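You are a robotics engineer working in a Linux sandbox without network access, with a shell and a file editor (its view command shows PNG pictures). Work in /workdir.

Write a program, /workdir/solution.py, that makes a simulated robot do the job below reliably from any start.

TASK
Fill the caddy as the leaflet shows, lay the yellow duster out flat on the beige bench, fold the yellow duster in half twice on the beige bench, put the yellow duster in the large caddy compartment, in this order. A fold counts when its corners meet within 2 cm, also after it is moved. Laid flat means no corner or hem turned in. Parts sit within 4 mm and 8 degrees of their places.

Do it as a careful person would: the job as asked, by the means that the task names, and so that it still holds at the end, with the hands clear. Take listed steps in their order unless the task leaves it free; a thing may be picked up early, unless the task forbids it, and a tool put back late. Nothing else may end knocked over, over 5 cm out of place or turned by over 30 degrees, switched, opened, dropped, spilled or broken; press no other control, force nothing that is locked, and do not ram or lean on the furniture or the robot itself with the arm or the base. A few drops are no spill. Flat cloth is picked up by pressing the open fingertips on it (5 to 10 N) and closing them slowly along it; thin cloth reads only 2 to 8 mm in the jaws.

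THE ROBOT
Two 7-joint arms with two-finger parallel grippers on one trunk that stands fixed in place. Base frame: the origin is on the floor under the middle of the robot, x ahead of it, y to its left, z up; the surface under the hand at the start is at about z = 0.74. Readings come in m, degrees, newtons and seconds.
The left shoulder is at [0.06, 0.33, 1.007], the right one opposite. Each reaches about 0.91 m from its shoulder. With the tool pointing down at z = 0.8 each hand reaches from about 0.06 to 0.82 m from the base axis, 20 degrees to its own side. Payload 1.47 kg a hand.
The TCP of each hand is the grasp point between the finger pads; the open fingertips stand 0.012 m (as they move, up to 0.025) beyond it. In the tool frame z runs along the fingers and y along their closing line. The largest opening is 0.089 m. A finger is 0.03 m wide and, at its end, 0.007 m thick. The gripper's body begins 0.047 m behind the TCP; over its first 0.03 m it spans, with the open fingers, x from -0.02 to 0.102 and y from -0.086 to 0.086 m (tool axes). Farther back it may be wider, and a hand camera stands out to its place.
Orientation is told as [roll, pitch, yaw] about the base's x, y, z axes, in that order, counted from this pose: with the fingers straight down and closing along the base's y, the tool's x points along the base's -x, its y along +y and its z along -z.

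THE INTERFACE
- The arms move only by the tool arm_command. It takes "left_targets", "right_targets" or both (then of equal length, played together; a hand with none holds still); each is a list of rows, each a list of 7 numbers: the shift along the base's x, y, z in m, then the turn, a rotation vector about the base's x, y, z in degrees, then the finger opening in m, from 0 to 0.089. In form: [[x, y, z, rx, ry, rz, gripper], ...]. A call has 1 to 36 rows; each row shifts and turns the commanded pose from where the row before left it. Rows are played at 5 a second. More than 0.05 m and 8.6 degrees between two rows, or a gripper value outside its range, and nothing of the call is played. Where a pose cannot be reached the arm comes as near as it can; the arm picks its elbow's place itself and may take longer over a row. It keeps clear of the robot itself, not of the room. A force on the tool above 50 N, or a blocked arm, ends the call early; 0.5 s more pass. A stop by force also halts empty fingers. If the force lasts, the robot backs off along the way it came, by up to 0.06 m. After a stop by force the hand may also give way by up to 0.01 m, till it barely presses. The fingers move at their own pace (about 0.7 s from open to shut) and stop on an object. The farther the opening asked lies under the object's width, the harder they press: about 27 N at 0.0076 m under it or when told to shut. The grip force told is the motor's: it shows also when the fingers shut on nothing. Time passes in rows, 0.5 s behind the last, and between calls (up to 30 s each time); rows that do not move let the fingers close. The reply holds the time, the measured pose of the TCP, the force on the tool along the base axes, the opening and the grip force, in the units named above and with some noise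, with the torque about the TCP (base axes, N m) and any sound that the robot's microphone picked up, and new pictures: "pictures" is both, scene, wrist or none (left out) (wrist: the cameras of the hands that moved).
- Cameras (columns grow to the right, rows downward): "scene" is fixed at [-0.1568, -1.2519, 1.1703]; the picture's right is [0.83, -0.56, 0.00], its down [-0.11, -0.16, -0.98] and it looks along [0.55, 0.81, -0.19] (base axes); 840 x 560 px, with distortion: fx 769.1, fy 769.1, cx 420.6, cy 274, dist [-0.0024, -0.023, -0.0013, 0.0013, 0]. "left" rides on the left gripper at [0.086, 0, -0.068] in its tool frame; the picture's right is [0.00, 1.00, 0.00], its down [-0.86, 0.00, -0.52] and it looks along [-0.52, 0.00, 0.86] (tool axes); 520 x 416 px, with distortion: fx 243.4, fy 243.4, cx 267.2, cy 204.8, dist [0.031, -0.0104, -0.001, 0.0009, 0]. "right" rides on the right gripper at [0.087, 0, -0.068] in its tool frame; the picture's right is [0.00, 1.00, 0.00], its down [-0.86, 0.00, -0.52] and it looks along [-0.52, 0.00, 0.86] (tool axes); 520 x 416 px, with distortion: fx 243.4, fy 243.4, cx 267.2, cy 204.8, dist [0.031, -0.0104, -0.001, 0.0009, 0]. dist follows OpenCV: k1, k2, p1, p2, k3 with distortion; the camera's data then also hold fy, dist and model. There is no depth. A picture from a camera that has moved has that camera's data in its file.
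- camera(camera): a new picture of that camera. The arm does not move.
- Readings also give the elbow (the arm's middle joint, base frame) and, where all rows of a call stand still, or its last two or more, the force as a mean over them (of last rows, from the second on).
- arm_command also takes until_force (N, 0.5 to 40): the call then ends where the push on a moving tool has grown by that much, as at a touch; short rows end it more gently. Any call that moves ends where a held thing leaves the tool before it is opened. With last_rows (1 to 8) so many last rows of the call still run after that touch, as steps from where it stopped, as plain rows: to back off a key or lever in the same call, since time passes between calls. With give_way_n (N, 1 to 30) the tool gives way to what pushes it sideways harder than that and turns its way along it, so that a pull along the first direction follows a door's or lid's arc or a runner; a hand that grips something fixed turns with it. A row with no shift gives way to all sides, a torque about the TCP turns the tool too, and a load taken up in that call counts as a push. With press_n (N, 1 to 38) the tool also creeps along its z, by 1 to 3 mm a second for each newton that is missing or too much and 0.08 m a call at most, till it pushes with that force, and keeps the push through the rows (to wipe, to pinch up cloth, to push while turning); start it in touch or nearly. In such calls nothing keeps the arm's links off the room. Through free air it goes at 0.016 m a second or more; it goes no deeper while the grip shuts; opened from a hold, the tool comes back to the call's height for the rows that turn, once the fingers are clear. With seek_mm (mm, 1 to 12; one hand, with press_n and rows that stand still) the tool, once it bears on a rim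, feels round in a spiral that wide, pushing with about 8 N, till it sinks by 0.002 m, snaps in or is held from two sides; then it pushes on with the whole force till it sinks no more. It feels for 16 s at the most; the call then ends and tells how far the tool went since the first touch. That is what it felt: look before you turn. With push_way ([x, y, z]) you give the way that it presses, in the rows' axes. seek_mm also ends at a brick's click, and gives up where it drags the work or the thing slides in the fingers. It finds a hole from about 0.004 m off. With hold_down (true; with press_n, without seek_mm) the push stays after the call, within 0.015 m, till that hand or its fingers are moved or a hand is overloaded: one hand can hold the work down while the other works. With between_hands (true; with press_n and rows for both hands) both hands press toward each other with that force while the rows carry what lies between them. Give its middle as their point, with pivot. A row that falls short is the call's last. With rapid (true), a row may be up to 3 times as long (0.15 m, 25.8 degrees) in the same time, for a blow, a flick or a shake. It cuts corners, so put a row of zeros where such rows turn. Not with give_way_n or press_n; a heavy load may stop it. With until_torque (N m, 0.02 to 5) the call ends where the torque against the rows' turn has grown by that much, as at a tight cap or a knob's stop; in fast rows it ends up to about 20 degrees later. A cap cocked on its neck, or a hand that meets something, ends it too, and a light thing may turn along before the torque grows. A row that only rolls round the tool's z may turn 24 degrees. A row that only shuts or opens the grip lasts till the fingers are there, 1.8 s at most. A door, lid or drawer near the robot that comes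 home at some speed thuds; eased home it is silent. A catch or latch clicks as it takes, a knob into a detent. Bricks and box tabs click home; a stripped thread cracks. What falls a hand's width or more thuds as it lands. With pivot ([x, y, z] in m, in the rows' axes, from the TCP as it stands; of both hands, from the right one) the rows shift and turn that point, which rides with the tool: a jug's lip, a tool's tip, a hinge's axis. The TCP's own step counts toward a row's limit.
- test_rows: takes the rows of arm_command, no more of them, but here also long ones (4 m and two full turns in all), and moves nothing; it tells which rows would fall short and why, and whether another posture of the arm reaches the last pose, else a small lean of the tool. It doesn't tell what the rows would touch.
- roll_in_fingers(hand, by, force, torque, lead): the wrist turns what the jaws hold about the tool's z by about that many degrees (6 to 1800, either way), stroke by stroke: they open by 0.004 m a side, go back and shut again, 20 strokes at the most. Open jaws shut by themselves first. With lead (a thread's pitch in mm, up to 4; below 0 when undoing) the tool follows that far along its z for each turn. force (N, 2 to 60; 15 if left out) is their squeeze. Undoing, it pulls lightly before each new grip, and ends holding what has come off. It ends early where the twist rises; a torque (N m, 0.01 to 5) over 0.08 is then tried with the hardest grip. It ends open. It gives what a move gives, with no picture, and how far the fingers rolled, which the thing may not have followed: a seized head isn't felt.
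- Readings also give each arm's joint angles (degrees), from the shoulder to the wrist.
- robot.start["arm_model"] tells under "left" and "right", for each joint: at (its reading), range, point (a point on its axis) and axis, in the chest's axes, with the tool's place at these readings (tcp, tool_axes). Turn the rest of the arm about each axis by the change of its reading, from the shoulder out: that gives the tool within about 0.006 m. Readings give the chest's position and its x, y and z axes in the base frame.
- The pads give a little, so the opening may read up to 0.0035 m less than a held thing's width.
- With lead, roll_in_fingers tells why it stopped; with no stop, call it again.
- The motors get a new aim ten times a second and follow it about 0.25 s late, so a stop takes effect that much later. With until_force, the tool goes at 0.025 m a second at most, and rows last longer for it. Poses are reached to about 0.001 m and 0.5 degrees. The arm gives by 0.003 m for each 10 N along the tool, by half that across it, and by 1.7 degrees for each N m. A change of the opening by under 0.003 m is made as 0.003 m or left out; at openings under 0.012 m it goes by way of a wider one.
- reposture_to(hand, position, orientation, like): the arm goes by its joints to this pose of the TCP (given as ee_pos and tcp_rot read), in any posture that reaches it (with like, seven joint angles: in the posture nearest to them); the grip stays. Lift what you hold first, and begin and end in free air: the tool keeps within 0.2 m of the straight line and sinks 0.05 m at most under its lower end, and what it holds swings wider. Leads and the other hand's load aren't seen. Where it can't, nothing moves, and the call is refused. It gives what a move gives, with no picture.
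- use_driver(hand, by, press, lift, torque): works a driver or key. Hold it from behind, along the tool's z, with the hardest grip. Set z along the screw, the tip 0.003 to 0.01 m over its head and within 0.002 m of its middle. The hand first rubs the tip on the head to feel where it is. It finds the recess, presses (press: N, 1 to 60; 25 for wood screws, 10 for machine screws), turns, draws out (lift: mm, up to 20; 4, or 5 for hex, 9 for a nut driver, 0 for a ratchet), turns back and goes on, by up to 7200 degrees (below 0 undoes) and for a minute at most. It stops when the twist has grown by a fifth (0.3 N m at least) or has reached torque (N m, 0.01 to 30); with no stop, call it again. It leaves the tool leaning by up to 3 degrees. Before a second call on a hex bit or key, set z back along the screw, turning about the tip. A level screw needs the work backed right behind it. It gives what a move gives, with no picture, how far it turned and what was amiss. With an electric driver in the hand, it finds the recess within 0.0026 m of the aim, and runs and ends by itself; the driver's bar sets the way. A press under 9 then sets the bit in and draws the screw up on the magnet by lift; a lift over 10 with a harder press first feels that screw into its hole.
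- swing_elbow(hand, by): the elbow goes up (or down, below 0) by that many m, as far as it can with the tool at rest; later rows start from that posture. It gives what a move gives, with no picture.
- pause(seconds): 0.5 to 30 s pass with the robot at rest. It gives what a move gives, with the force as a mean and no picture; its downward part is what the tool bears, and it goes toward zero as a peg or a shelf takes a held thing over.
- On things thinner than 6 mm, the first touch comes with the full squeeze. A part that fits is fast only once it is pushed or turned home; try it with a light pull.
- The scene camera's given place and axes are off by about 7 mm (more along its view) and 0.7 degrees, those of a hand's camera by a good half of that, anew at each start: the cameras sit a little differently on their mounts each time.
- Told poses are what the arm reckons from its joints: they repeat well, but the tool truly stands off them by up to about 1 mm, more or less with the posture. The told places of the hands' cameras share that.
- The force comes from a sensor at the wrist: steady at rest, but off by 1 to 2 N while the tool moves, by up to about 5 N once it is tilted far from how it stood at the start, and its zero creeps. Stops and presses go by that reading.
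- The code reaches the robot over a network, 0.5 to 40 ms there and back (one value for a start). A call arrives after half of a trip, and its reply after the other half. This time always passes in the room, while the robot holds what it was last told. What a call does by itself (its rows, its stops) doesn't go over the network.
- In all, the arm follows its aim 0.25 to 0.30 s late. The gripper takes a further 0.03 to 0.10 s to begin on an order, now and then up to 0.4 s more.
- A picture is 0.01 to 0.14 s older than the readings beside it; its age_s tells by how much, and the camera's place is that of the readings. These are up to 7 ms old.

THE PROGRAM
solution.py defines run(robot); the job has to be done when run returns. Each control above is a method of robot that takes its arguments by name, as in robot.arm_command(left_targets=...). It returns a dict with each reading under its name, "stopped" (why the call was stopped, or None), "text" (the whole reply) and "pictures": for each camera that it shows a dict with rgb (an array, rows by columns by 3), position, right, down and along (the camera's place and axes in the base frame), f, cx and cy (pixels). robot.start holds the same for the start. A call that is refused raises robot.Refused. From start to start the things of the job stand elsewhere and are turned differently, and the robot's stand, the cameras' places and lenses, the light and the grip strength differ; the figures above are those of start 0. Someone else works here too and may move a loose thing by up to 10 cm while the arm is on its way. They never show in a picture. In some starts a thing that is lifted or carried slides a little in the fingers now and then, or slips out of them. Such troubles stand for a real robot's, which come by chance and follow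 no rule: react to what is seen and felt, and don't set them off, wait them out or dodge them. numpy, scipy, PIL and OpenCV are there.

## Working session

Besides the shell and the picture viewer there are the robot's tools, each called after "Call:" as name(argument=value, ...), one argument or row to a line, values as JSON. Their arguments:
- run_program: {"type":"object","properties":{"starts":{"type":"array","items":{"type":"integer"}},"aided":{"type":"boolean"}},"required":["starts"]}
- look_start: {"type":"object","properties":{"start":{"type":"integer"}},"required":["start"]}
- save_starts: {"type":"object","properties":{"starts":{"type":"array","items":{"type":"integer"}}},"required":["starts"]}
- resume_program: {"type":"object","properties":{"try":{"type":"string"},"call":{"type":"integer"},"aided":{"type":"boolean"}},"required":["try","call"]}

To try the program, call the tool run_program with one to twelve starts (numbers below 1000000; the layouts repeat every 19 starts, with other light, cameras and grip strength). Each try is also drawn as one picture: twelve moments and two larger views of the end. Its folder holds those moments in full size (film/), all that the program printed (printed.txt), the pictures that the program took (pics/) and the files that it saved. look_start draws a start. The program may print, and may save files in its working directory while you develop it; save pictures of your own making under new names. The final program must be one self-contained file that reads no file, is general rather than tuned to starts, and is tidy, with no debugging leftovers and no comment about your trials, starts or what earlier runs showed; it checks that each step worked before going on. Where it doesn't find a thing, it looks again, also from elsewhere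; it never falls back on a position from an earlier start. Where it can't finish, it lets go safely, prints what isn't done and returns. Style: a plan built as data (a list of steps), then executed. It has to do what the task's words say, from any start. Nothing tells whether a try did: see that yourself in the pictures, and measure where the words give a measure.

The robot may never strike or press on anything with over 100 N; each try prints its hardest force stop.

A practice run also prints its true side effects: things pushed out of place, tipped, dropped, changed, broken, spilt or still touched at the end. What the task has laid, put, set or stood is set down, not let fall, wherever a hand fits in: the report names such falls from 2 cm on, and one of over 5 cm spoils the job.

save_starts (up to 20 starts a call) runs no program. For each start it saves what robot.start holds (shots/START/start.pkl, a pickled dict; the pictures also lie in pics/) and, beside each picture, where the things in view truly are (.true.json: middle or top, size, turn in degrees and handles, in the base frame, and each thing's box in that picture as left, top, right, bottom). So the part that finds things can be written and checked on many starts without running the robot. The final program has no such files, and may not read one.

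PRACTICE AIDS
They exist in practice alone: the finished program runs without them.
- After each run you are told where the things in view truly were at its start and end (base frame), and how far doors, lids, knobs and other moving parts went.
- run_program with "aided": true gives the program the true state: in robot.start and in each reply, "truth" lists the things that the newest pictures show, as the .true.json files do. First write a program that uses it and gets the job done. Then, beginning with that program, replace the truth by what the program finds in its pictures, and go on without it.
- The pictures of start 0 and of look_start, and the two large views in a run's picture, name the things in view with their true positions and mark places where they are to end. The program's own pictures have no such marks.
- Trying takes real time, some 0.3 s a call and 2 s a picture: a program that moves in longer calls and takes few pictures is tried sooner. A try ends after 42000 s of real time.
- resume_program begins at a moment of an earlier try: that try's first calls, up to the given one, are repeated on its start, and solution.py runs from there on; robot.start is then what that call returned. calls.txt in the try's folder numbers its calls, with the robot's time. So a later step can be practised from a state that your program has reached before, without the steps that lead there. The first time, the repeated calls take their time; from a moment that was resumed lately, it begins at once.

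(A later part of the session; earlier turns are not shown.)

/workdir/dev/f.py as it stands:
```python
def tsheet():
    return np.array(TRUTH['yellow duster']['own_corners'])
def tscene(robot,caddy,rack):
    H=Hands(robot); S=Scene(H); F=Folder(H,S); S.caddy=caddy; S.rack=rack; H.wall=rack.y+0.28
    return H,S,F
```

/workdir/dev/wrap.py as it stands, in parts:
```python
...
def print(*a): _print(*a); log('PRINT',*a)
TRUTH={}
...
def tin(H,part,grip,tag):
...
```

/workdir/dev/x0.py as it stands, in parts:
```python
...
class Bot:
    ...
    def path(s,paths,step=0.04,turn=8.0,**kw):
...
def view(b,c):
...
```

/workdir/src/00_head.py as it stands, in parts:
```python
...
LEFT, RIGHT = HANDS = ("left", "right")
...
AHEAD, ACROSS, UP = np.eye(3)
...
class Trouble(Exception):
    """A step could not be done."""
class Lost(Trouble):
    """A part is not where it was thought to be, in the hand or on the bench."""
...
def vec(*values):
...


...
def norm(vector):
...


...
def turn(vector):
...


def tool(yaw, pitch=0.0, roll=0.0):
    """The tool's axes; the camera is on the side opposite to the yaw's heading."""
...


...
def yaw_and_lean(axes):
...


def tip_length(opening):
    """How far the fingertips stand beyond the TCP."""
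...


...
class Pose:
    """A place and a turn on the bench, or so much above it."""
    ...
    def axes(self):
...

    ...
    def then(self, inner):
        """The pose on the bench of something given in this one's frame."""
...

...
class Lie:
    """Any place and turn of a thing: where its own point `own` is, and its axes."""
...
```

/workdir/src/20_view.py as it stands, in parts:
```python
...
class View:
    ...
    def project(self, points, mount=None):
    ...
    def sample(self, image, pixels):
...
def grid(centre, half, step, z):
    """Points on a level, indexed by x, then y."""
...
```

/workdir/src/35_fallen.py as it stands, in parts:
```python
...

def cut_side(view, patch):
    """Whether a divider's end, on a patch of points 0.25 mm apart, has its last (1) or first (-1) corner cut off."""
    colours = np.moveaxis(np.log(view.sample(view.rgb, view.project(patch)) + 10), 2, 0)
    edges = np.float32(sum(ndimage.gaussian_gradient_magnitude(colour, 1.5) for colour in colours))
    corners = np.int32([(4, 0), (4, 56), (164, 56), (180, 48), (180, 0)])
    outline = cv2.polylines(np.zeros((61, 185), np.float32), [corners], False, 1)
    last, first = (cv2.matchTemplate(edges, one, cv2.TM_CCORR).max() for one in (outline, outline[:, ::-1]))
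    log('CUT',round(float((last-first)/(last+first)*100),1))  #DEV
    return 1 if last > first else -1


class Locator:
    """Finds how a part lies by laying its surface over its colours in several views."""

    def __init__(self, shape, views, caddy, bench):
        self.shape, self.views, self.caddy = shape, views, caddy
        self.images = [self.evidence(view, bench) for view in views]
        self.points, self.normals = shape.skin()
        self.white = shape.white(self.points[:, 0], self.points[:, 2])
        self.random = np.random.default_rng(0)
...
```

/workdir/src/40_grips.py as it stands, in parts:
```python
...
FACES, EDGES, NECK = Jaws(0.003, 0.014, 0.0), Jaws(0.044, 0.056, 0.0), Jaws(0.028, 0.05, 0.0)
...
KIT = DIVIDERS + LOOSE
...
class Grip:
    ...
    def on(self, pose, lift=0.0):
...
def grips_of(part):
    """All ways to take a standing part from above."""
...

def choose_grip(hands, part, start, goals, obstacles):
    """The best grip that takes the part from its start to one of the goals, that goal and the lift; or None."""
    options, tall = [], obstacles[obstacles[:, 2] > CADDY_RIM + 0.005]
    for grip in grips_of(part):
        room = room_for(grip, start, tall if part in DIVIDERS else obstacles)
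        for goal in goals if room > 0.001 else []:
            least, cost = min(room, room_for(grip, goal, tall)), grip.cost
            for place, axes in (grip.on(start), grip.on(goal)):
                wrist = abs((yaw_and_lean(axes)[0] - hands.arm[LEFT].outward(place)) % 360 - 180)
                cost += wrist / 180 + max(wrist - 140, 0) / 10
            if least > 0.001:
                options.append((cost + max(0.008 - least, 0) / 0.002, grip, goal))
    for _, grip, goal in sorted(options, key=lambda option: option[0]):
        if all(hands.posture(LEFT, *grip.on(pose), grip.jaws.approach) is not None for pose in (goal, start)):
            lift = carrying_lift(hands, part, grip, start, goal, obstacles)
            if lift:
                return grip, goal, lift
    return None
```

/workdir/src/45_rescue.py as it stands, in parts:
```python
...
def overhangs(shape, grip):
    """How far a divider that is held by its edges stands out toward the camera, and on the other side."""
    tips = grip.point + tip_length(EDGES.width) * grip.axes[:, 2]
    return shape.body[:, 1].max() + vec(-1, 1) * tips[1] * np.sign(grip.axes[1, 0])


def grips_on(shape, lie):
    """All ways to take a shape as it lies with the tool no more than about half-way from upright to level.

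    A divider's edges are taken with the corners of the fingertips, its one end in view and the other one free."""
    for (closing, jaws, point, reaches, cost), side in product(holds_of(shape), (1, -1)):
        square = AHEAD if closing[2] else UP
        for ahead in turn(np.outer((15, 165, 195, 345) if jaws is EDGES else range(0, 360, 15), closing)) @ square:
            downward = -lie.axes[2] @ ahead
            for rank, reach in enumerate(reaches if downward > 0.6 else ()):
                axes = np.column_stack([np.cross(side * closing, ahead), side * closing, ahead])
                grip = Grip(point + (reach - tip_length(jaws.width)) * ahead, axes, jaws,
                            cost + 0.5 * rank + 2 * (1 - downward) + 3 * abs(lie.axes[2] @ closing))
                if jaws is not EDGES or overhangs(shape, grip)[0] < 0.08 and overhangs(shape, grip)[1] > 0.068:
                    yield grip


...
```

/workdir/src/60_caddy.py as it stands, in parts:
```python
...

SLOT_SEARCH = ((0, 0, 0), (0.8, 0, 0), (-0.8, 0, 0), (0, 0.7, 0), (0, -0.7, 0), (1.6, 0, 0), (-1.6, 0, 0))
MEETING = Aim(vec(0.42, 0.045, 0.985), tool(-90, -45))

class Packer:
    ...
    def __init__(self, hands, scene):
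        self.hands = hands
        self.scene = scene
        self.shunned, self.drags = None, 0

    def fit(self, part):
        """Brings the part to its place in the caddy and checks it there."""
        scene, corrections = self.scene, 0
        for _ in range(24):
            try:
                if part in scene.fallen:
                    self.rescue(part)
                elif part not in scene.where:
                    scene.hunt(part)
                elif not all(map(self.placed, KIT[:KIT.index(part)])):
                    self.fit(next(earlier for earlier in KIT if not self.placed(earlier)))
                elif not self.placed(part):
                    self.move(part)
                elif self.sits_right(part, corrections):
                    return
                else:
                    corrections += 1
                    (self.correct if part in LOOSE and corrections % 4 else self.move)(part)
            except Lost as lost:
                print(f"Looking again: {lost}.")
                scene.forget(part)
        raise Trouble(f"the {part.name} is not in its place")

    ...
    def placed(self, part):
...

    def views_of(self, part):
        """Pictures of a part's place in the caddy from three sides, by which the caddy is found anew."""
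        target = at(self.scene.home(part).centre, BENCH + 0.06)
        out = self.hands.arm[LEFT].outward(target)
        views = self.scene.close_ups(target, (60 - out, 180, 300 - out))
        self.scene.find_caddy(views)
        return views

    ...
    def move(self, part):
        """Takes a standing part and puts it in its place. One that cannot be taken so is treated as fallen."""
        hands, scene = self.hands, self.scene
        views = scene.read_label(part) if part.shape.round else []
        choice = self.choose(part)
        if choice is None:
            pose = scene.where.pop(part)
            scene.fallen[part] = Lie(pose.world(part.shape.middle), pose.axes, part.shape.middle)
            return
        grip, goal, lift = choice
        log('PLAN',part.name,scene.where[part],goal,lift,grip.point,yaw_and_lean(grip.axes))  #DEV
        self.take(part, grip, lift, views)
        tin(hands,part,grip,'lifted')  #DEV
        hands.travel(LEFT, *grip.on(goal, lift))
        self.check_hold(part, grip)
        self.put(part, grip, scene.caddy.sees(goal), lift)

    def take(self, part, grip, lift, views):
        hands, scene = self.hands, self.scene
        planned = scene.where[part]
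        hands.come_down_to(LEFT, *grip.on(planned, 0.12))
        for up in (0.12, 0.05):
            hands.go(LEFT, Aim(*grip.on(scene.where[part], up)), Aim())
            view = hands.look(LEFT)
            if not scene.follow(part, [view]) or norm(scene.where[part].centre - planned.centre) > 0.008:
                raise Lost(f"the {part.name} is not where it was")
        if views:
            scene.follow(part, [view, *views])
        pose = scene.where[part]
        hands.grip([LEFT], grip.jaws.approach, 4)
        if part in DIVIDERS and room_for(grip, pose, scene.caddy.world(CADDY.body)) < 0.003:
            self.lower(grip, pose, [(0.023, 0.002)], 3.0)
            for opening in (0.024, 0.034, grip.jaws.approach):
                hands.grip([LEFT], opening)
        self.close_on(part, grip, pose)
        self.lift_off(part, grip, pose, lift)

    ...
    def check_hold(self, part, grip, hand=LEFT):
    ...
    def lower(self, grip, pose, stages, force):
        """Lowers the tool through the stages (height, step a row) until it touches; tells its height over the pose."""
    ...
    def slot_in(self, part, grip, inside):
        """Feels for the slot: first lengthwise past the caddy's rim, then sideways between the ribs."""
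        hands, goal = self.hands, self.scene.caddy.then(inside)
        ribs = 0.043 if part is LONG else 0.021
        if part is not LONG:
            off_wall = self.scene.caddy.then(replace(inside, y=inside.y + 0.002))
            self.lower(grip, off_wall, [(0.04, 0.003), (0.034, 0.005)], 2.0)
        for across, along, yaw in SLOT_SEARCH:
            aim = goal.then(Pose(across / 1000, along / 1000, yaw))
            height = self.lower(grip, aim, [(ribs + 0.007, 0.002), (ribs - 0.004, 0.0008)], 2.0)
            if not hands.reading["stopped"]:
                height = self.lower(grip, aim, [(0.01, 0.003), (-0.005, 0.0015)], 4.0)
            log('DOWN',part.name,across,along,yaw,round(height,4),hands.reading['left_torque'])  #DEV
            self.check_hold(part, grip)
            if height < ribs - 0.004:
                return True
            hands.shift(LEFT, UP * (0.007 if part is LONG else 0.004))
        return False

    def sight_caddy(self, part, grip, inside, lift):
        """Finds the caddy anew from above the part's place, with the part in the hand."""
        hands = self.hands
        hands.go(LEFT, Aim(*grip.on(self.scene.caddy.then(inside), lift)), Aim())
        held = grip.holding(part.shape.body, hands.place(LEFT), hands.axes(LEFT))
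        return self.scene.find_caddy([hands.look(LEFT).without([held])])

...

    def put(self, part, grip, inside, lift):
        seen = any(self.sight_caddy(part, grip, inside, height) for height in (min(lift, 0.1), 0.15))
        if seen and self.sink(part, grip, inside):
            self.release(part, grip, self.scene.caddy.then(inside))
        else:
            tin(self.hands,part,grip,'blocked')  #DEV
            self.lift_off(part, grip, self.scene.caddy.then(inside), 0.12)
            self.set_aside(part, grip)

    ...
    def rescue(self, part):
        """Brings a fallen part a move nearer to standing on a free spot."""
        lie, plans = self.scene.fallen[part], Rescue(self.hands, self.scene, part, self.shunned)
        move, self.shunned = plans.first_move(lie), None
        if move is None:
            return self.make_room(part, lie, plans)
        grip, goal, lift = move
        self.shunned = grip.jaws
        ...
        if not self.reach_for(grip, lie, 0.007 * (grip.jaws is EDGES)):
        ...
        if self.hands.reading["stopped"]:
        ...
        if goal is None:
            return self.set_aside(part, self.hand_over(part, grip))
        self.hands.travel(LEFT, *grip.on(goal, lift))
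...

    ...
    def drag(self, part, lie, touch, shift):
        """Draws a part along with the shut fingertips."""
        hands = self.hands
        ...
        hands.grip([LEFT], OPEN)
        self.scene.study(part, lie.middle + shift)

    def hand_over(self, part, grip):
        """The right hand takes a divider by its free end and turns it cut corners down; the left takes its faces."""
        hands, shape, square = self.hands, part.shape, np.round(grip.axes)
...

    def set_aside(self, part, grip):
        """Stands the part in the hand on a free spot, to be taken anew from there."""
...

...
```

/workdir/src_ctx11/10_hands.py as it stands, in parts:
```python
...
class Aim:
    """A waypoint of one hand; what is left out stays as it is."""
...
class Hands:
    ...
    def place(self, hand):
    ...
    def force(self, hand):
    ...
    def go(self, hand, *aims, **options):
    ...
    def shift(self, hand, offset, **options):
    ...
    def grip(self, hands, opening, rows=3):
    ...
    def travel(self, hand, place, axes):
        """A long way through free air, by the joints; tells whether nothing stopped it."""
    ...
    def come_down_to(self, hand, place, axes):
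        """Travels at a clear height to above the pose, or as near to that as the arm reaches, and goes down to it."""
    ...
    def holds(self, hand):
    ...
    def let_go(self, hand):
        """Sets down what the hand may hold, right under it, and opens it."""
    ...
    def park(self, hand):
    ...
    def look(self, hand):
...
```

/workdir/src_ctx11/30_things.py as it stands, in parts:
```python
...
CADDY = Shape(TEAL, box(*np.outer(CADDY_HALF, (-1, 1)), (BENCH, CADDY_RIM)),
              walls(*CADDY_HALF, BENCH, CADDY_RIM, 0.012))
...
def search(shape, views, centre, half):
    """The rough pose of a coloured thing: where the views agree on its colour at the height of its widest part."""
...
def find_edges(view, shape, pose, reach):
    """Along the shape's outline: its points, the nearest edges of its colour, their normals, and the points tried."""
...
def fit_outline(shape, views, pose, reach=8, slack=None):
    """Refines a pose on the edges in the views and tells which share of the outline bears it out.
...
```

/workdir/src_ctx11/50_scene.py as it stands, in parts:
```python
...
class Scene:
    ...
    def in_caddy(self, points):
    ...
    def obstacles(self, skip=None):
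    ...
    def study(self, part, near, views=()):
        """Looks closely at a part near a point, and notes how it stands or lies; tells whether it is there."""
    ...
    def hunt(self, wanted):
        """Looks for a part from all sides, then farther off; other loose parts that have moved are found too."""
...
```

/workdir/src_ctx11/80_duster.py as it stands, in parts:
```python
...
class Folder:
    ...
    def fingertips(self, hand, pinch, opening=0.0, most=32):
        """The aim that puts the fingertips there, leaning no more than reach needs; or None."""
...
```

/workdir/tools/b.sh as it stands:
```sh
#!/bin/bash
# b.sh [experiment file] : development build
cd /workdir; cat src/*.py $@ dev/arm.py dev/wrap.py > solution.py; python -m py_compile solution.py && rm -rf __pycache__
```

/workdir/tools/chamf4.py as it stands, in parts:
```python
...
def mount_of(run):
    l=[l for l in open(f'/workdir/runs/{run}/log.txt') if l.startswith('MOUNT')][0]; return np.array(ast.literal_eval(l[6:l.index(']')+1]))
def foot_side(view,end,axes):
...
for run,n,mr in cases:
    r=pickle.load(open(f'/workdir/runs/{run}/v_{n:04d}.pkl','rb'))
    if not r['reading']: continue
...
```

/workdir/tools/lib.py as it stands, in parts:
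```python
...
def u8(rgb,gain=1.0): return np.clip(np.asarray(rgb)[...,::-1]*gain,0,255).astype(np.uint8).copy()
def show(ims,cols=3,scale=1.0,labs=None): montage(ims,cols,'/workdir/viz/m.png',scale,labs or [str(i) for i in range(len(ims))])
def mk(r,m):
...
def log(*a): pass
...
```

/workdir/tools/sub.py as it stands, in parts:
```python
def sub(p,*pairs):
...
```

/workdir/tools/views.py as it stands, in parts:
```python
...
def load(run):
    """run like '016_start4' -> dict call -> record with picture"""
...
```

```bash
cd /workdir && for r in 067 072; do grep -E "^(MOUNT|DOWN|PLAN|caddy)" runs/${r}_start159/log.txt | head -8 | sed -E 's/([0-9]\.[0-9]{4})[0-9]+/\1/g' | cut -c1-150; done; grep -B3 -m1 "^DOWN" runs/072_start159/log.txt | cut -c1-200;  grep -B3 -m1 "^DOWN" runs/067_start159/log.txt | cut -c1-200; python - <<'EOF'
exec(open('/workdir/tools/lib.py').read())
import itertools
for f in sorted(glob.glob('/workdir/runs/072_start159/v_00[2-6]*.pkl')):
    r=pickle.load(open(f,'rb')); print(f[-8:-4],r['tag'][:20],[(t['centre'][:2],t['yaw']) for t in r['truth'] if t['name'] in('caddy','long divider')])
EOF
```

```text
caddy 1 0.98
caddy 3 0.4
caddy 7 0.86
MOUNT [0.0021, -0.0031, 0.0059, 0.2257, 0.2256, -0.6104] (648.9,412.3,1.00) (509.9,361.3,0.00)
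PLAN long divider (492.4,361.3,0.00) (649.7,366.3,91.00) 0.09 [0.     0.012  0.7855] (89.9999, array([ 0., -0.,  0.]))
caddy 1 1.0
DOWN long divider 0 0 0 0.0427 [0.01, -0.06, 0.01]
DOWN long divider 0.8 0 0 0.0435 [0.01, -0.13, 0.01]
caddy 1 1.0
caddy 3 0.35
caddy 7 0.86
MOUNT [0.0024, -0.0029, 0.0060, 0.2510, 0.2010, -0.5865] (649.1,412.2,0.96) (510.1,361.2,0.00)
PLAN long divider (492.6,361.2,0.00) (649.8,366.2,-89.04) 0.09 [0.     0.025  0.7915] (-90.0000, array([ 0., -0.,  0.]))
caddy 1 0.84
DOWN long divider 0 0 0 0.0476 [0.04, 0.09, -0.01]
DOWN long divider 0.8 0 0 0.0481 [0.0, 0.15, -0.02]
  #40 49s/43 sink<put<fit l:[0.6716 0.3667 0.8591] [  0.  -0.1 -179. ] F[-0.1 -0.3 -0.8] T[ 0.05 -0.03 0. ] w0.0029 j[-4, 34, 1, 88, -1, 58, -2]
  #41 50s/44 lower<slot_in<sink l:[0.6728 0.3665 0.8588] [  0.  -0.1 -179. ] F[-0.1 0.3 -0.6] T[-0.04 -0.02 0. ] w0.0029 j[-4, 34, 1, 88, -1, 58, -2]
  #42 54s/47 lower<slot_in<sink l:[0.6719 0.3669 0.8391] [  0.  -0.3 -179. ] F[-0.5 -0.3 0.8] T[ 0.04 0.09 -0.01] w0.0029 j[-4, 35, 1, 89, -1, 56, -2] stopped in row 17 (left hand): the force on the t
DOWN long divider 0 0 0 0.0476 [0.04, 0.09, -0.01]
  #40 53s/50 sink<put<fit l:[0.6379 0.3663 0.8551] [  0.   0.1 -178.7] F[ 0.3 -0.1 -0.6] T[0.01 0.04 0.01] w0.0029 j[-2, 27, -2, 99, 1, 53, -3]
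  #41 54s/51 lower<slot_in<sink l:[0.6381 0.3663 0.8532] [  0.   0. -178.7] F[-0.3 -0.2 -0.3] T[ 0.03 -0.03 -0.01] w0.0029 j[-2, 28, -2, 99, 1, 53, -3]
  #42 60s/57 lower<slot_in<sink l:[0.6375 0.3664 0.8282] [  0.   0.3 -178.7] F[-0.3 -0.1 -0.3] T[ 0.01 -0.06 0.01] w0.0029 j[-2, 30, -2, 101, 1, 50, -3] stopped in row 24 (left hand): the force on the
DOWN long divider 0 0 0 0.0427 [0.01, -0.06, 0.01]
0022 look_from<look_aroun [([0.65, 0.412], -89.0), ([0.494, 0.36], -90.0)]
0026 take<fit [([0.65, 0.412], -89.0), ([0.494, 0.36], -90.0)]
0028 take<fit [([0.65, 0.412], -89.0), ([0.494, 0.36], -90.0)]
0033 tin<close_on<take [([0.65, 0.412], -89.0), ([0.494, 0.36], -90.0)]
0036 tin<fit [([0.65, 0.412], -89.0), ([0.493, 0.359], -90.0)]
0039 sight_caddy<put<fit [([0.65, 0.412], -89.0), ([0.649, 0.367], -179.0)]
0062 tin<put<fit [([0.65, 0.412], -89.0), ([0.647, 0.368], -179.0)]
```

```bash
cd /workdir && cat > /tmp/v.py <<'EOF'
exec(open('/workdir/tools/lib.py').read())
import ast
def mount_of(run):
    l=[l for l in open(f'/workdir/runs/{run}/log.txt') if l.startswith('MOUNT')][0]; return np.array(ast.literal_eval(l[6:l.index(']')+1]))
run='072_start159'; r=pickle.load(open(f'/workdir/runs/{run}/v_0039.pkl','rb')); v=mk(r,mount_of(run))
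p,s=fit_outline(CADDY,[v],Pose(0.6491,0.4122,0.96),5); print(p,s)
im=u8(v.rgb,1.5); pts,edges,n,tried=find_edges(v,CADDY,p,2)
for x,y in edges: cv2.circle(im,(int(round(x)),int(round(y))),1,(0,0,255),-1)
ims=[im];labs=['159#39']
for run,n in (('072_start155',362),('072_start157',469),('072_start159',938),('072_start159',1243),('072_start161',586)):
    r=pickle.load(open(f'/workdir/runs/{run}/v_{n:04d}.pkl','rb')); ims.append(u8(r['pic']['rgb'])); labs.append(run[-3:]+f'#{n}')
show(ims,3,0.9,labs)
EOF
python /tmp/v.py
```

```text
Pose(x=np.float64(0.6462704486245754), y=np.float64(0.41189472539988253), yaw=np.float64(1.1386894419730211), lift=0.0) 0.8388429752066116
```

View /workdir/viz/m.png

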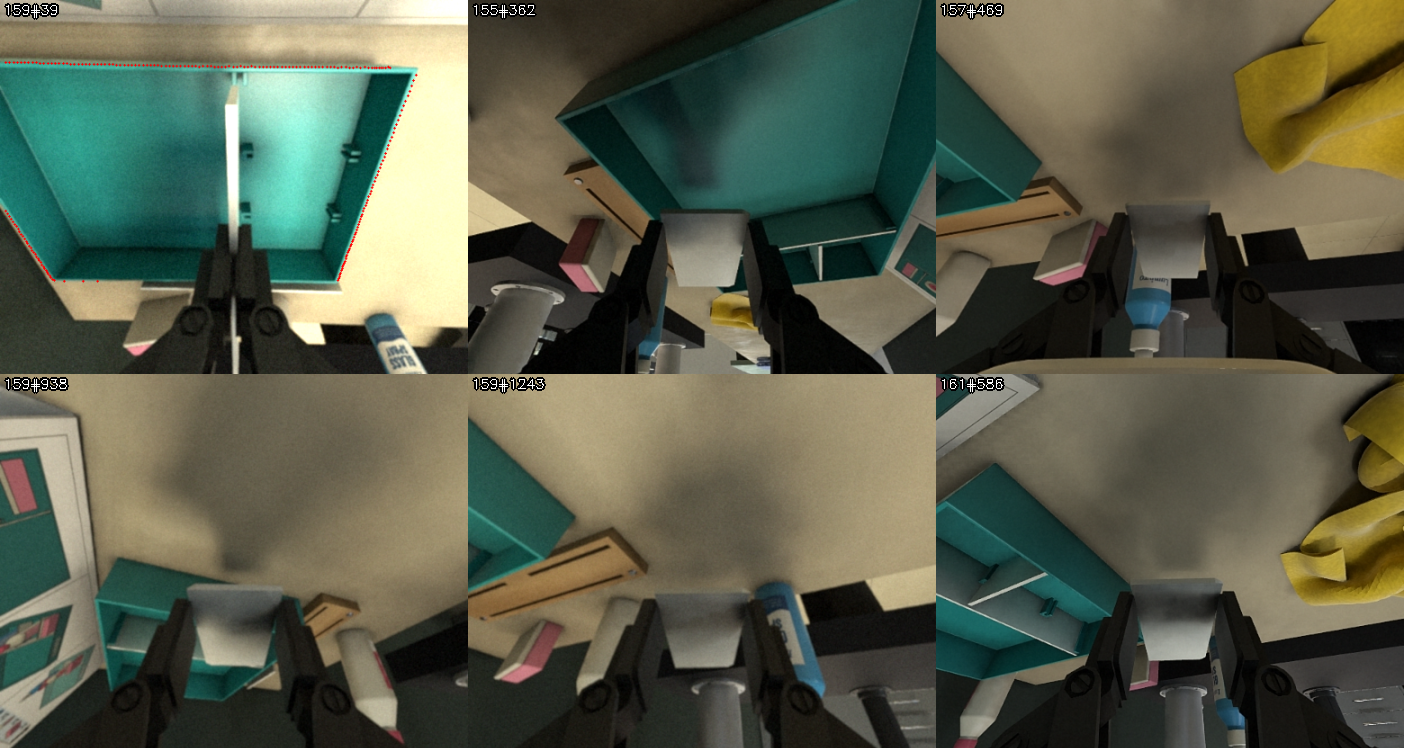

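```bash
cd /workdir && grep -B2 -A8 -m1 "^INHAND long divider down" runs/072_start161/log.txt | cut -c1-150; grep MOUNT runs/072_start161/log.txt | cut -c100-; cat dev/f.py | grep -A8 "def tscene"; grep -n "" runs/072_start161/calls.txt | sed -n 104,112p | cut -c1-80
```

```text
  #109 167s/153 lower<set_down<set_aside l:[0.5678 0.0856 0.781 ] [ -0.1 -0.2 154. ] F[ 0.5 -0.2 0.5] T[0. 0. 0.] w0.0028 j[26, 32, -1, 106, 0, 43, 0]
  #110 camera left tin<set_down<set_aside
INHAND long divider down [ 1.2  0.7 -1.4] yaw -180 tilt 0 w 0.0028 24.8 
  #111 169s/155 grip<set_down<set_aside l:[0.5679 0.0856 0.7809] [ -0.1 -0.2 154. ] F[ 0.8 -0.2 -0.1] T[0.04 0.12 0. ] w0.008 j[26, 32, -1, 106, 0, 43
  #112 170s/156 grip<set_down<set_aside l:[0.5679 0.0856 0.7808] [ -0.1 -0.2 154. ] F[ 0.8 -0.1 -0.1] T[0.02 0.12 0.01] w0.0028 j[26, 32, -1, 106, 0, 
  #113 172s/158 grip<set_down<set_aside l:[0.5679 0.0856 0.7808] [ -0.1 -0.2 154. ] F[ 0.8 -0.1 0. ] T[0.02 0.12 0.01] w0.008 j[26, 32, -1, 106, 0, 43
  #114 174s/159 grip<set_down<set_aside l:[0.5679 0.0856 0.7808] [ -0.1 -0.2 154. ] F[ 0.8 -0.1 0. ] T[0.02 0.11 0.01] w0.014 j[26, 32, -1, 106, 0, 43
  #115 175s/161 set_down<set_aside<rescue l:[0.5674 0.0852 0.8316] [ -0.1 -0.1 154. ] F[0.6 0.1 0.3] T[-0.01 0.09 0.01] w0.014 j[26, 27, 0, 104, 0, 49
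  #116 176s/162 rise<set_down<set_aside l:[0.5668 0.0855 0.9495] [ -0.1 -0.2 154. ] F[ 0.4 -0.3 -0.3] T[0.06 0.07 0.01] w0.014 j[26, 19, 0, 96, 0, 66,
  #117 178s/163 grip<set_down<set_aside l:[0.5668 0.0851 0.9498] [ -0.1 -0.1 154. ] F[ 0.7 -0.4 0. ] T[0.07 0.11 0.01] w0.0889 j[26, 19, 0, 96, 0, 66,
  #118 180s/164 travel<look_from<look_at l:[0.6299 0.0559 0.9499] [ -0.1 -0.2 154. ] F[ 0.9 0. -0.4] T[0.01 0.13 0.01] w0.0889 j[26, 34, 0, 73, 0, 74,
, 0.6166481266762606, -0.13380676647097164] (561.8,347.4,1.14) (410.8,360.9,0.00)
def tscene(robot,caddy,rack):
    H=Hands(robot); S=Scene(H); F=Folder(H,S); S.caddy=caddy; S.rack=rack; H.wall=rack.y+0.28
    return H,S,F
104:104 154.2 s reposture_to
105:105 154.2 s camera
106:106 157.1 s reposture_to
107:107 158.1 s arm_command
108:108 158.9 s arm_command
109:109 166.9 s arm_command
110:110 167.0 s camera
111:111 168.8 s arm_command
112:112 170.2 s arm_command
```

```bash
cd /workdir && cat > dev/r.py <<'EOF'
def run(robot):
    H,S,F=tscene(robot,Pose(0.5618,0.3474,1.14),Pose(0.4108,0.3609,0)); H.aim[LEFT].opening=0.0
    def truth():
        H.look(LEFT); t=TRUTH['long divider']; return t['tilt'],round(float((t['centre']-H.place(LEFT))@H.axes(LEFT)[:,1])*1000,1)
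    p=H.aim[LEFT].place; yaw=yaw_and_lean(H.aim[LEFT].axes)[0]
    for roll,ops in ((0,(0.014,)),(0,(0.014,)),(0,(0.007,0,0.007,0.014)),(1,(0.014,)),(-1,(0.014,)),(2,(0.014,)),(-2,(0.014,)),(3,(0.014,)),(-3,(0.014,)),(0,(0.007,0.014)),(0,(0.02,)),(0,(0.014,))):
        out=[]
        for o in ops:
            H.grip([LEFT],o,3); out.append(truth())
        log('X',roll,ops,out)
        H.grip([LEFT],0.0,4); H.go(LEFT,Aim(p+UP*0.008,tool(yaw,0,roll)),Aim(),step=0.004); H.go(LEFT,Aim(p-UP*0.008),step=0.0015,until_force=2.0)
        log('X  set',roll,np.round(H.reading['left_tcp_rot'],1),H.force(LEFT))
EOF
tools/b.sh dev/f.py dev/r.py
```

```text
(no output)
```

Call:
resume_program(
  try="072_start161",
  call=109,
  aided=true,
)

```text
start 161: the program ran to its end; ended at 250 s after 68 calls; force stops 0; side effects: kit long is still touched; picture: runs/073_start161/film.png
truly, at the start (base frame, m): caddy middle [0.562, 0.346, 0.765], turned -89.0 degrees; long divider middle [0.394, 0.36, 0.765], turned -90.0 degrees; short divider middle [0.429, 0.426, 0.765], turned -90.0 degrees; short divider middle [0.429, 0.294, 0.765], turned -90.0 degrees; glass spray bottle middle [0.318, 0.144, 0.816], turned 154.0 degrees; cream cleaner bottle middle [0.401, 0.561, 0.811], turned 145.0 degrees; pink sponge middle [0.344, 0.295, 0.77], turned -81.0 degrees; yellow duster middle [0.504, -0.068, 0.756], its own corners [[0.578, -0.021, 0.741], [0.619, -0.115, 0.741], [0.399, -0.081, 0.741], [0.487, 0.032, 0.741]], 36% lying open; beige bench top [0.58, -0.33, 0.74], turned -90.0 degrees; large caddy compartment top [0.561, 0.4, 0.743], turned -89.0 degrees; leaflet middle [0.784, 0.344, 0.873], turned -91.0 degrees
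truly, at the end (base frame, m): caddy middle [0.562, 0.346, 0.765], turned -89.0 degrees; long divider middle [0.548, 0.094, 0.762], turned 154.0 degrees; short divider middle [0.429, 0.426, 0.765], turned -90.0 degrees; short divider middle [0.429, 0.294, 0.765], turned -90.0 degrees; glass spray bottle middle [0.318, 0.144, 0.816], turned 154.0 degrees; pink sponge middle [0.344, 0.295, 0.77], turned -81.0 degrees; yellow duster middle [0.504, -0.068, 0.756], its own corners [[0.578, -0.021, 0.741], [0.619, -0.115, 0.741], [0.399, -0.081, 0.741], [0.487, 0.032, 0.741]], 36% lying open; beige bench top [0.58, -0.33, 0.74], turned -90.0 degrees; leaflet middle [0.784, 0.344, 0.873], turned -91.0 degrees
```

```bash
cd /workdir && grep -E "^X|Error" runs/073*/log.txt | cut -c1-150
```

```text
X 0 (0.014,) [(8, 3.7)]
X  set 0 [  0.2   0.2 154. ] [ 0.1 -0.1 -0.1]
X 0 (0.014,) [(7, 3.9)]
X  set 0 [  0.2   0.2 154. ] [1.2 0.  0.4]
X 0 (0.007, 0, 0.007, 0.014) [(4, -0.9), (0, -0.0), (0, 0.0), (0, 0.0)]
X  set 0 [  0.2   0.  154. ] [0.7 0.1 1. ]
X 1 (0.014,) [(7, 3.1)]
X  set 1 [  0.9   0.  154. ] [0.1 0.1 0.1]
X -1 (0.014,) [(7, 3.9)]
X  set -1 [ -0.9   0.1 154.4] [ 0.6 -0.1  1. ]
X 2 (0.014,) [(7, -2.9)]
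X  set 2 [  2.   -0.1 153.8] [ 1.  -0.1  0.7]
X -2 (0.014,) [(10, -1.9)]
X  set -2 [ -1.8   0.  154. ] [ 0.6  0.1 -0.1]
X 3 (0.014,) [(9, 3.1)]
X  set 3 [  2.9   0.  154. ] [0.5 0.3 0.6]
X -3 (0.014,) [(10, -2.0)]
X  set -3 [ -3.1   0.  154. ] [ 0.5 -0.1 -0.3]
X 0 (0.007, 0.014) [(7, 1.8), (11, 3.6)]
X  set 0 [ -0.1   0.1 154. ] [0.6 0.5 1.6]
X 0 (0.02,) [(0, 0.1)]
X  set 0 [ -0.1   0.  154. ] [ 0.6 -0.3  0. ]
X 0 (0.014,) [(8, 3.5)]
X  set 0 [ -0.1   0.  154. ] [ 0.4 -0.1 -0.6]
```

```bash
cd /workdir && grep -B7 "^LOST" runs/072_start159/log.txt | grep -v "camera\|^caddy\|^--" | sed -E 's/ j\[[^]]*\]//g; s/ +/ /g; s/(short )?divider //' | cut -c1-190 | awk 'NR<=34'; grep -B5 "^LOST" runs/072_start157/log.txt | grep -v "camera\|^caddy\|^--" | sed -E 's/ j\[[^]]*\]//g; s/ +/ /g' | cut -c1-170; grep -h "^REACH" runs/072_start157/log.txt | cut -c1-30 | tr '\n' ' '
```

```text
INHAND long lifted [39.1 -0.8 82.3] yaw 90 tilt 90 w 0.0041 3.5 BIG
 #460 726s/643 wait<hand_over<rescue l:[0.5266 0.1121 0.857 ] [ 0. -15.2 149.7] F[-0.5 0. -1. ] T[ 0.05 -0.05 0.01] w0.0
CUT 0.9
 #462 727s/644 rise<come_down_to<hand_over l:[0.5265 0.1122 0.9496] [ 0. -15.2 149.7] F[-0.7 -0.1 -0.9] T[ 0.06 -0.08 -0.01] w0.0
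 #463 729s/646 travel<come_down_to<hand_over l:[0.4197 0.0682 0.9999] [ -0.5 -60.1 -89.5] F[-2.2 -1.8 -0.9] T[ 0.04 -0.19 0.31] w0.0
LOST long [0.4197 0.0682 0.9999] 0.0 17.3
 #561 895s/793 rescue<fit<fit l:[0.5434 0.1547 0.7662] [ 0. -14.9 157.2] F[-0.3 0. -0.9] T[ 0.03 -0.05 0.03] w0.056
 #562 897s/795 grip<rescue<fit l:[0.5438 0.1538 0.7671] [ 0. -14.8 157.5] F[-1.1 0. 2. ] T[ 0.01 -0.06 0.04] w0.0441
INHAND long gripped [ 1.2 -0.6 -1.9] yaw 90 tilt 90 w 0.0441 26.5 BIG
 #564 898s/797 lift_off<rescue<fit l:[0.5429 0.1544 0.7961] [ 0. -14.8 157.5] F[-0.7 0.2 -0.9] T[ 0.01 -0.07 0.01] w0.0119 stopped in row 3 (left hand): the held thing left the tool; the com
LOAD long 0.9 -0.9
 #565 899s/798 lift_off<rescue<fit l:[0.5435 0.1538 0.8577] [ 0. -14.8 157.5] F[-0.8 0.3 -1.4] T[ 0.02 -0.09 0.03] w0.0
LOST long [0.5435 0.1538 0.8577] 0.0 21.8
INHAND long lifted [52.2 -0.9 80.2] yaw 89 tilt 90 w 0.0191 3.3 BIG
 #634 1023s/890 wait<hand_over<rescue l:[0.5712 0.121 0.8582] [ 0. -15.3 156.7] F[-0.9 0.6 -1. ] T[-0.04 -0.12 0.03] w0.0
CUT 1.3
 #636 1025s/891 rise<come_down_to<hand_over l:[0.5714 0.1212 0.9509] [ 0. -15.2 156.7] F[-0.7 0.6 -0.9] T[-0.03 -0.08 0.03] w0.0
 #637 1027s/893 travel<come_down_to<hand_over l:[0.4199 0.0687 1.0004] [ 0.2 -59.9 -90.1] F[-2.6 -0.9 -1.2] T[-0.03 -0.2 0.35] w0.0
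LOST long [0.4199 0.0687 1.0004] 0.0 21.0
 #798 1292s/1115 lower<close_on<take l:[0.5045 0.1485 0.7822] [ 0. -0.2 157.7] F[-0.3 0.4 -0.9] T[ 0.01 -0.07 0.02] w0.0136
 #799 1294s/1117 grip<close_on<take l:[0.5044 0.1485 0.7821] [ 0. 0.4 157.7] F[-0.5 0.7 -0.9] T[-0.04 -0.12 0.02] w0.0029
INHAND long gripped [ 0.2 -0.7 -0.4] yaw -180 tilt 0 w 0.0029 24.2 
 #801 1295s/1119 lift_off<take<fit l:[0.5044 0.1486 0.8127] [ 0. 0.3 157.7] F[-0.8 0.6 -1.4] T[-0.03 -0.16 0.02] w0.0 stopped in row 3 (left hand): the held thing left the tool; the commande
LOAD long 0.6 -1.4
 #802 1296s/1119 lift_off<take<fit l:[0.5035 0.1492 0.8722] [ -0.1 0.3 157.7] F[-0.9 1.1 -1.3] T[-0.1 -0.16 0.01] w0.0
LOST long [0.5035 0.1492 0.8722] 0.0 21.9
INHAND far gripped [-0.8 -1. 0.6] yaw 0 tilt 180 w 0.0029 23.9 BIG
 #888 1419s/1231 lift_off<take<fit l:[0.4556 0.0361 0.8131] [ 0. -0.1 143.9] F[-0.8 0.4 -1.2] T[-0.01 -0.16 0.01] w0.0029
LOAD far 0.4 -1.2
 #889 1420s/1232 lift_off<take<fit l:[0.4558 0.0358 0.8735] [ 0. 0.1 144.4] F[-1. 0.4 -1. ] T[-0.01 -0.17 0.01] w0.0029
INHAND far lifted [-0.6 -1.1 1. ] yaw 1 tilt 180 w 0.0029 23.8 BIG
 #891 1422s/1235 travel<fit l:[0.6585 0.2376 0.8791] [ 0.1 -0.4 103.1] F[-0.7 1.5 -0.8] T[-0.09 -0.14 0.02] w0.0 heard: thud stopped (left hand): the held thing left the tool; the commanded 
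LOST far [0.6585 0.2376 0.8791] 0.0 21.9
 #1191 1900s/1670 lower<close_on<take l:[0.504 0.1469 0.7836] [ 0.2 0.1 158.1] F[-0.8 0.1 -1. ] T[ 0.02 -0.16 0.03] w0.0136
INHAND near short divider gripped [ 62.1 -57.3 -16.6] yaw -28 tilt 90 w 0.0 15.2 BIG
 #339 532s/472 lift_off<rescue<fit l:[0.608 0.1537 0.7956] [ -0.1 -15.1 164.1] F[-0.4 0.1 0.3] T[-0.01 -0.06 0.01] w0.0
LOAD near short divider -0.3 0.3
 #340 533s/472 lift_off<rescue<fit l:[0.6093 0.1528 0.8572] [ -0.1 -15.2 164.1] F[-0.2 0.1 -0.8] T[-0.01 0.01 0.01] w0.0
LOST near short divider [0.6093 0.1528 0.8572] 0.0 14.5
REACH -0.0076 None REACH -0.0068 stopped in row 2 REACH -0.0022 stopped in row 2 REACH -0.0031 stopped in row 2 REACH -0.0079 stopped in row 2 REACH -0.0032 stopped in row 2 REACH -0.0031 stopped in row 2 
```

```bash
cd /workdir && cat > /tmp/e2.py <<'EOF'
import sys; sys.path.insert(0,'tools')
from sub import sub
s=open('src/35_fallen.py').read()
a=s.index('def cut_side'); b=s.index('class Locator')
s=s[:a]+'''def read_end(view, end, axes):
    """For a divider's end that points along the axes' x: how far beyond `end` it lies, and its cut corner's side."""
    step = 0.00025
    patch = grid((-0.007, 0), (0.015, 0.028), step, 0.0) @ axes.T + end
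    colours = np.moveaxis(np.log(view.sample(view.rgb, view.project(patch)) + 10), 2, 0)
    edges = np.float32(sum(ndimage.gaussian_gradient_magnitude(colour, 1.5) for colour in colours))
    corners = np.int32([(4, 0), (4, 56), (164, 56), (180, 48), (180, 0)])
    outline = cv2.polylines(np.zeros((61, 185), np.float32), [corners], False, 1)
    scores = {side: cv2.matchTemplate(edges, outline[:, ::side], cv2.TM_CCORR).max(1) for side in (1, -1)}
    side = max(scores, key=lambda one: scores[one].max())
    log('CUT',round(float((scores[1].max()/scores[-1].max()-1)*50),1),round((scores[side].argmax()*step-0.008)*1000,1))  #DEV
    return scores[side].argmax() * step - 0.008, side


'''+s[b:]
open('src/35_fallen.py','w').write(s)
sub('40_grips.py',('''def choose_grip(hands, part, start, goals, obstacles):''','''def choose_grip(hands, part, start, goals, obstacles, suits=None):'''),
("    for grip in grips_of(part):\n        room =","    for grip in filter(suits, grips_of(part)):\n        room ="))
sub('45_rescue.py',('''"""How far a divider that is held by its edges stands out toward the camera, and on the other side."""
    tips = grip.point + tip_length(EDGES.width) * grip.axes[:, 2]''','''"""How far a held divider stands out toward the camera, and on the other side."""
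    tips = grip.point + tip_length(grip.jaws.width) * grip.axes[:, 2]'''),
("A divider's edges are taken with the corners of the fingertips, its one end in view and the other one free.","A divider's edges are taken with the corners of the fingertips, and so that the other hand can take its end."),
("overhangs(shape, grip)[0] < 0.08 and overhangs(shape, grip)[1] > 0.068","overhangs(shape, grip)[1] > 0.068"))
s=open('src/60_caddy.py').read()
a=s.index('    def hand_over'); b=s.index('    def set_aside')
s=s[:a]+'''    def put_from_edges(self, part, edges):
        """Brings a divider that is held by its edges to its place, or sets it aside if its turn has not come."""
        home = self.scene.home(part)
        choice = choose_grip(self.hands, part, home, [home], self.scene.obstacles(part),
                             lambda grip: overhangs(part.shape, grip)[1] > 0.057)
        if choice is None:
            raise Trouble(f"the place of the {part.name} cannot be reached")
        faces, _, lift = choice
        self.hand_over(part, edges, faces)
        if self.missing_before(part):
            return self.set_aside(part, faces)
        self.hands.come_down_to(LEFT, *faces.on(home, lift))
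        self.put(part, faces, part.home, lift)

    def hand_over(self, part, edges, faces):
        """The right hand takes a divider by its end and turns it cut corners down, and the left changes its grip."""
        hands, shape, (toward, _, deeper) = self.hands, part.shape, MEETING.axes.T
        near_end, far_end = (MEETING.place + way * shape.body[:, 1].max() * toward for way in (1, -1))
        hold, flat = far_end - (tip_length(FACES.width) - 0.018) * toward, turn(toward * -90) @ tool(90, -45)
        hands.come_down_to(LEFT, *edges.on(Lie(MEETING.place, MEETING.axes @ np.round(edges.axes).T, shape.middle)))
        self.check_hold(part, edges)
        try:
            hands.grip([RIGHT], 0.04)
            hands.come_down_to(RIGHT, hold - 0.06 * toward, flat)
            hands.go(RIGHT, Aim(hold), step=0.004, until_force=3.0)
            hands.grip([RIGHT], 0.0, 4)
            self.check_hold(part, faces, RIGHT)
            hands.grip([LEFT], EDGES.approach + 0.006)
            hands.shift(LEFT, -0.05 * hands.axes(LEFT)[:, 2], step=0.015)
            hands.go(LEFT, Aim(near_end - 0.05 * toward - 0.07 * deeper, MEETING.axes), Aim())
            beyond, side = read_end(hands.look(LEFT), near_end, MEETING.axes)
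            upright = MEETING.axes @ tool(yaw_and_lean(faces.axes)[0]).T
            place, axes = faces.on(Lie(MEETING.place + beyond * toward, upright, shape.middle))
            hands.move({RIGHT: [Aim(hold, turn(toward * 90 * side) @ flat)],
                        LEFT: [Aim(place - 0.05 * axes[:, 2], axes, 0.03)]})
            hands.go(LEFT, Aim(place), step=0.004, until_force=3.0)
            hands.grip([LEFT], 0.0, 4)
            if hands.holds(LEFT):
                hands.grip([RIGHT], 0.03)
            hands.shift(RIGHT, -0.07 * toward, step=0.015)
        finally:
            hands.let_go(RIGHT)
            hands.park(RIGHT)
        self.check_hold(part, faces)
        tin(hands,part,faces,'handed')  #DEV

'''+s[b:]
a=s.index('        for across, along, yaw in SLOT_SEARCH'); b=s.index('    def sight_caddy')
s=s[:a]+'''        sideways, lengthwise, offset = list(SLOT_SIDEWAYS), list(SLOT_LENGTHWISE), Pose(0, 0, 0)
        while True:
            height = self.lower(grip, goal.then(offset), [(ribs + 0.007, 0.002), (ribs - 0.004, 0.0008)], 2.0)
            if not hands.reading["stopped"]:
                height = self.lower(grip, goal.then(offset), [(0.01, 0.003), (-0.005, 0.0015)], 4.0)
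            log('DOWN',part.name,offset,round(height,4),hands.reading['left_torque'])  #DEV
            self.check_hold(part, grip)
            if height < ribs - 0.004:
                return True
            hands.shift(LEFT, UP * (0.007 if height > 0.041 else 0.004))
            if height > max(ribs + 0.0025, 0.041) and lengthwise:
                offset.y = lengthwise.pop(0)
            elif sideways:
                offset.x = sideways.pop(0)
            else:
                return False

'''+s[b:]
open('src/60_caddy.py','w').write(s)
sub('60_caddy.py',("SLOT_SEARCH = ((0, 0, 0), (0.8, 0, 0), (-0.8, 0, 0), (0, 0.7, 0), (0, -0.7, 0), (1.6, 0, 0), (-1.6, 0, 0))\nMEETING = Aim(vec(0.42, 0.045, 0.985)",
"SLOT_SIDEWAYS = (0.0008, -0.0008, 0.0016, -0.0016, 0.0025, -0.0025)\nSLOT_LENGTHWISE = (0.0022, -0.0022, 0.0045, -0.0045, 0.0)\nMEETING = Aim(vec(0.42, 0.02, 1.01)"),
("        self.shunned, self.drags = None, 0\n","        self.shunned, self.doubted, self.drags = None, None, 0\n"),
('''            try:
                if part in scene.fallen:
                    self.rescue(part)
                elif part not in scene.where:
                    scene.hunt(part)
                elif not all(map(self.placed, KIT[:KIT.index(part)])):
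                    self.fit(next(earlier for earlier in KIT if not self.placed(earlier)))
''','''            missing, lie = self.missing_before(part), scene.fallen.get(part)
            try:
                if not lie and part not in scene.where:
                    scene.hunt(part)
                elif missing and not (lie and scene.in_caddy(lie.middle)):
                    self.fit(missing[0])
                elif lie:
                    self.rescue(part)
'''),
('''    def views_of(self, part):''','''    def missing_before(self, part):
        return [earlier for earlier in KIT[:KIT.index(part)] if not self.placed(earlier)]

    def views_of(self, part):'''),
('''        hands.travel(LEFT, *grip.on(goal, lift))
        self.check_hold(part, grip)
        self.put(''','''        hands.travel(LEFT, *grip.on(goal, lift))
        self.put('''),
('''    def put(self, part, grip, inside, lift):
''','''    def put(self, part, grip, inside, lift):
        self.check_hold(part, grip)
'''),
('''    def take(self, part, grip, lift, views):
        hands, scene = self.hands, self.scene
        planned = scene.where[part]
''','''    def take(self, part, grip, lift, views):
        """Takes a standing part, after looks on the way down; where they were wrong before, it goes by the search."""
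        hands, scene = self.hands, self.scene
        planned = scene.where[part]
        found_again = self.doubted and norm(self.doubted.centre - planned.centre) < 0.003
'''),
('''                raise Lost(f"the {part.name} is not where it was")
        if views:''','''                self.doubted = scene.where[part] = planned
                if not found_again:
                    raise Lost(f"the {part.name} is not where it was")
        if views:'''),
("            return self.set_aside(part, self.hand_over(part, grip))","            return self.put_from_edges(part, grip)"),
('''        self.scene.study(part, lie.middle + shift)
''','''        self.scene.study(part, lie.middle + shift)
        if part in self.scene.fallen and norm(self.scene.fallen[part].middle - lie.middle) < 0.004:
            self.shunned = EDGES
'''),
('''        """Draws a part along with the shut fingertips."""''','''        """Draws a part along with the shut fingertips. Where a divider sticks, its edges are not to be tried."""'''))
EOF
python /tmp/e2.py && python tools/names.py && sed -i 's/^PARTS_TRIED=DIVIDERS;.*/PARTS_TRIED=DIVIDERS; CHANCE=(0.6,0.7); F_MAX=0.9/' dev/k.py && tools/b.sh dev/d.py dev/k.py && python tools/chain.py | cut -c1-90 | tail -8
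```

```text
unused []
lines 2397 long []
far  -215 0 90 | F(-238,6) grip22 0s
far  0 -180 0 | F(-24,-222) grip25 1s
long -215 -20 90 | F(-238,-14) grip101 2s
long 0 -80 0 | grip98 0s
long 0 0 0 | grip98 0s
long 0 30 45 | grip101 0s
long -70 0 90 | R(-63,-4) R(-63,20) R(-63,12) R(-63,4) R(-63,12) R(-63,4) R(-63,12) 7s
long 0 120 0 | F(0,80) grip98 1s
```

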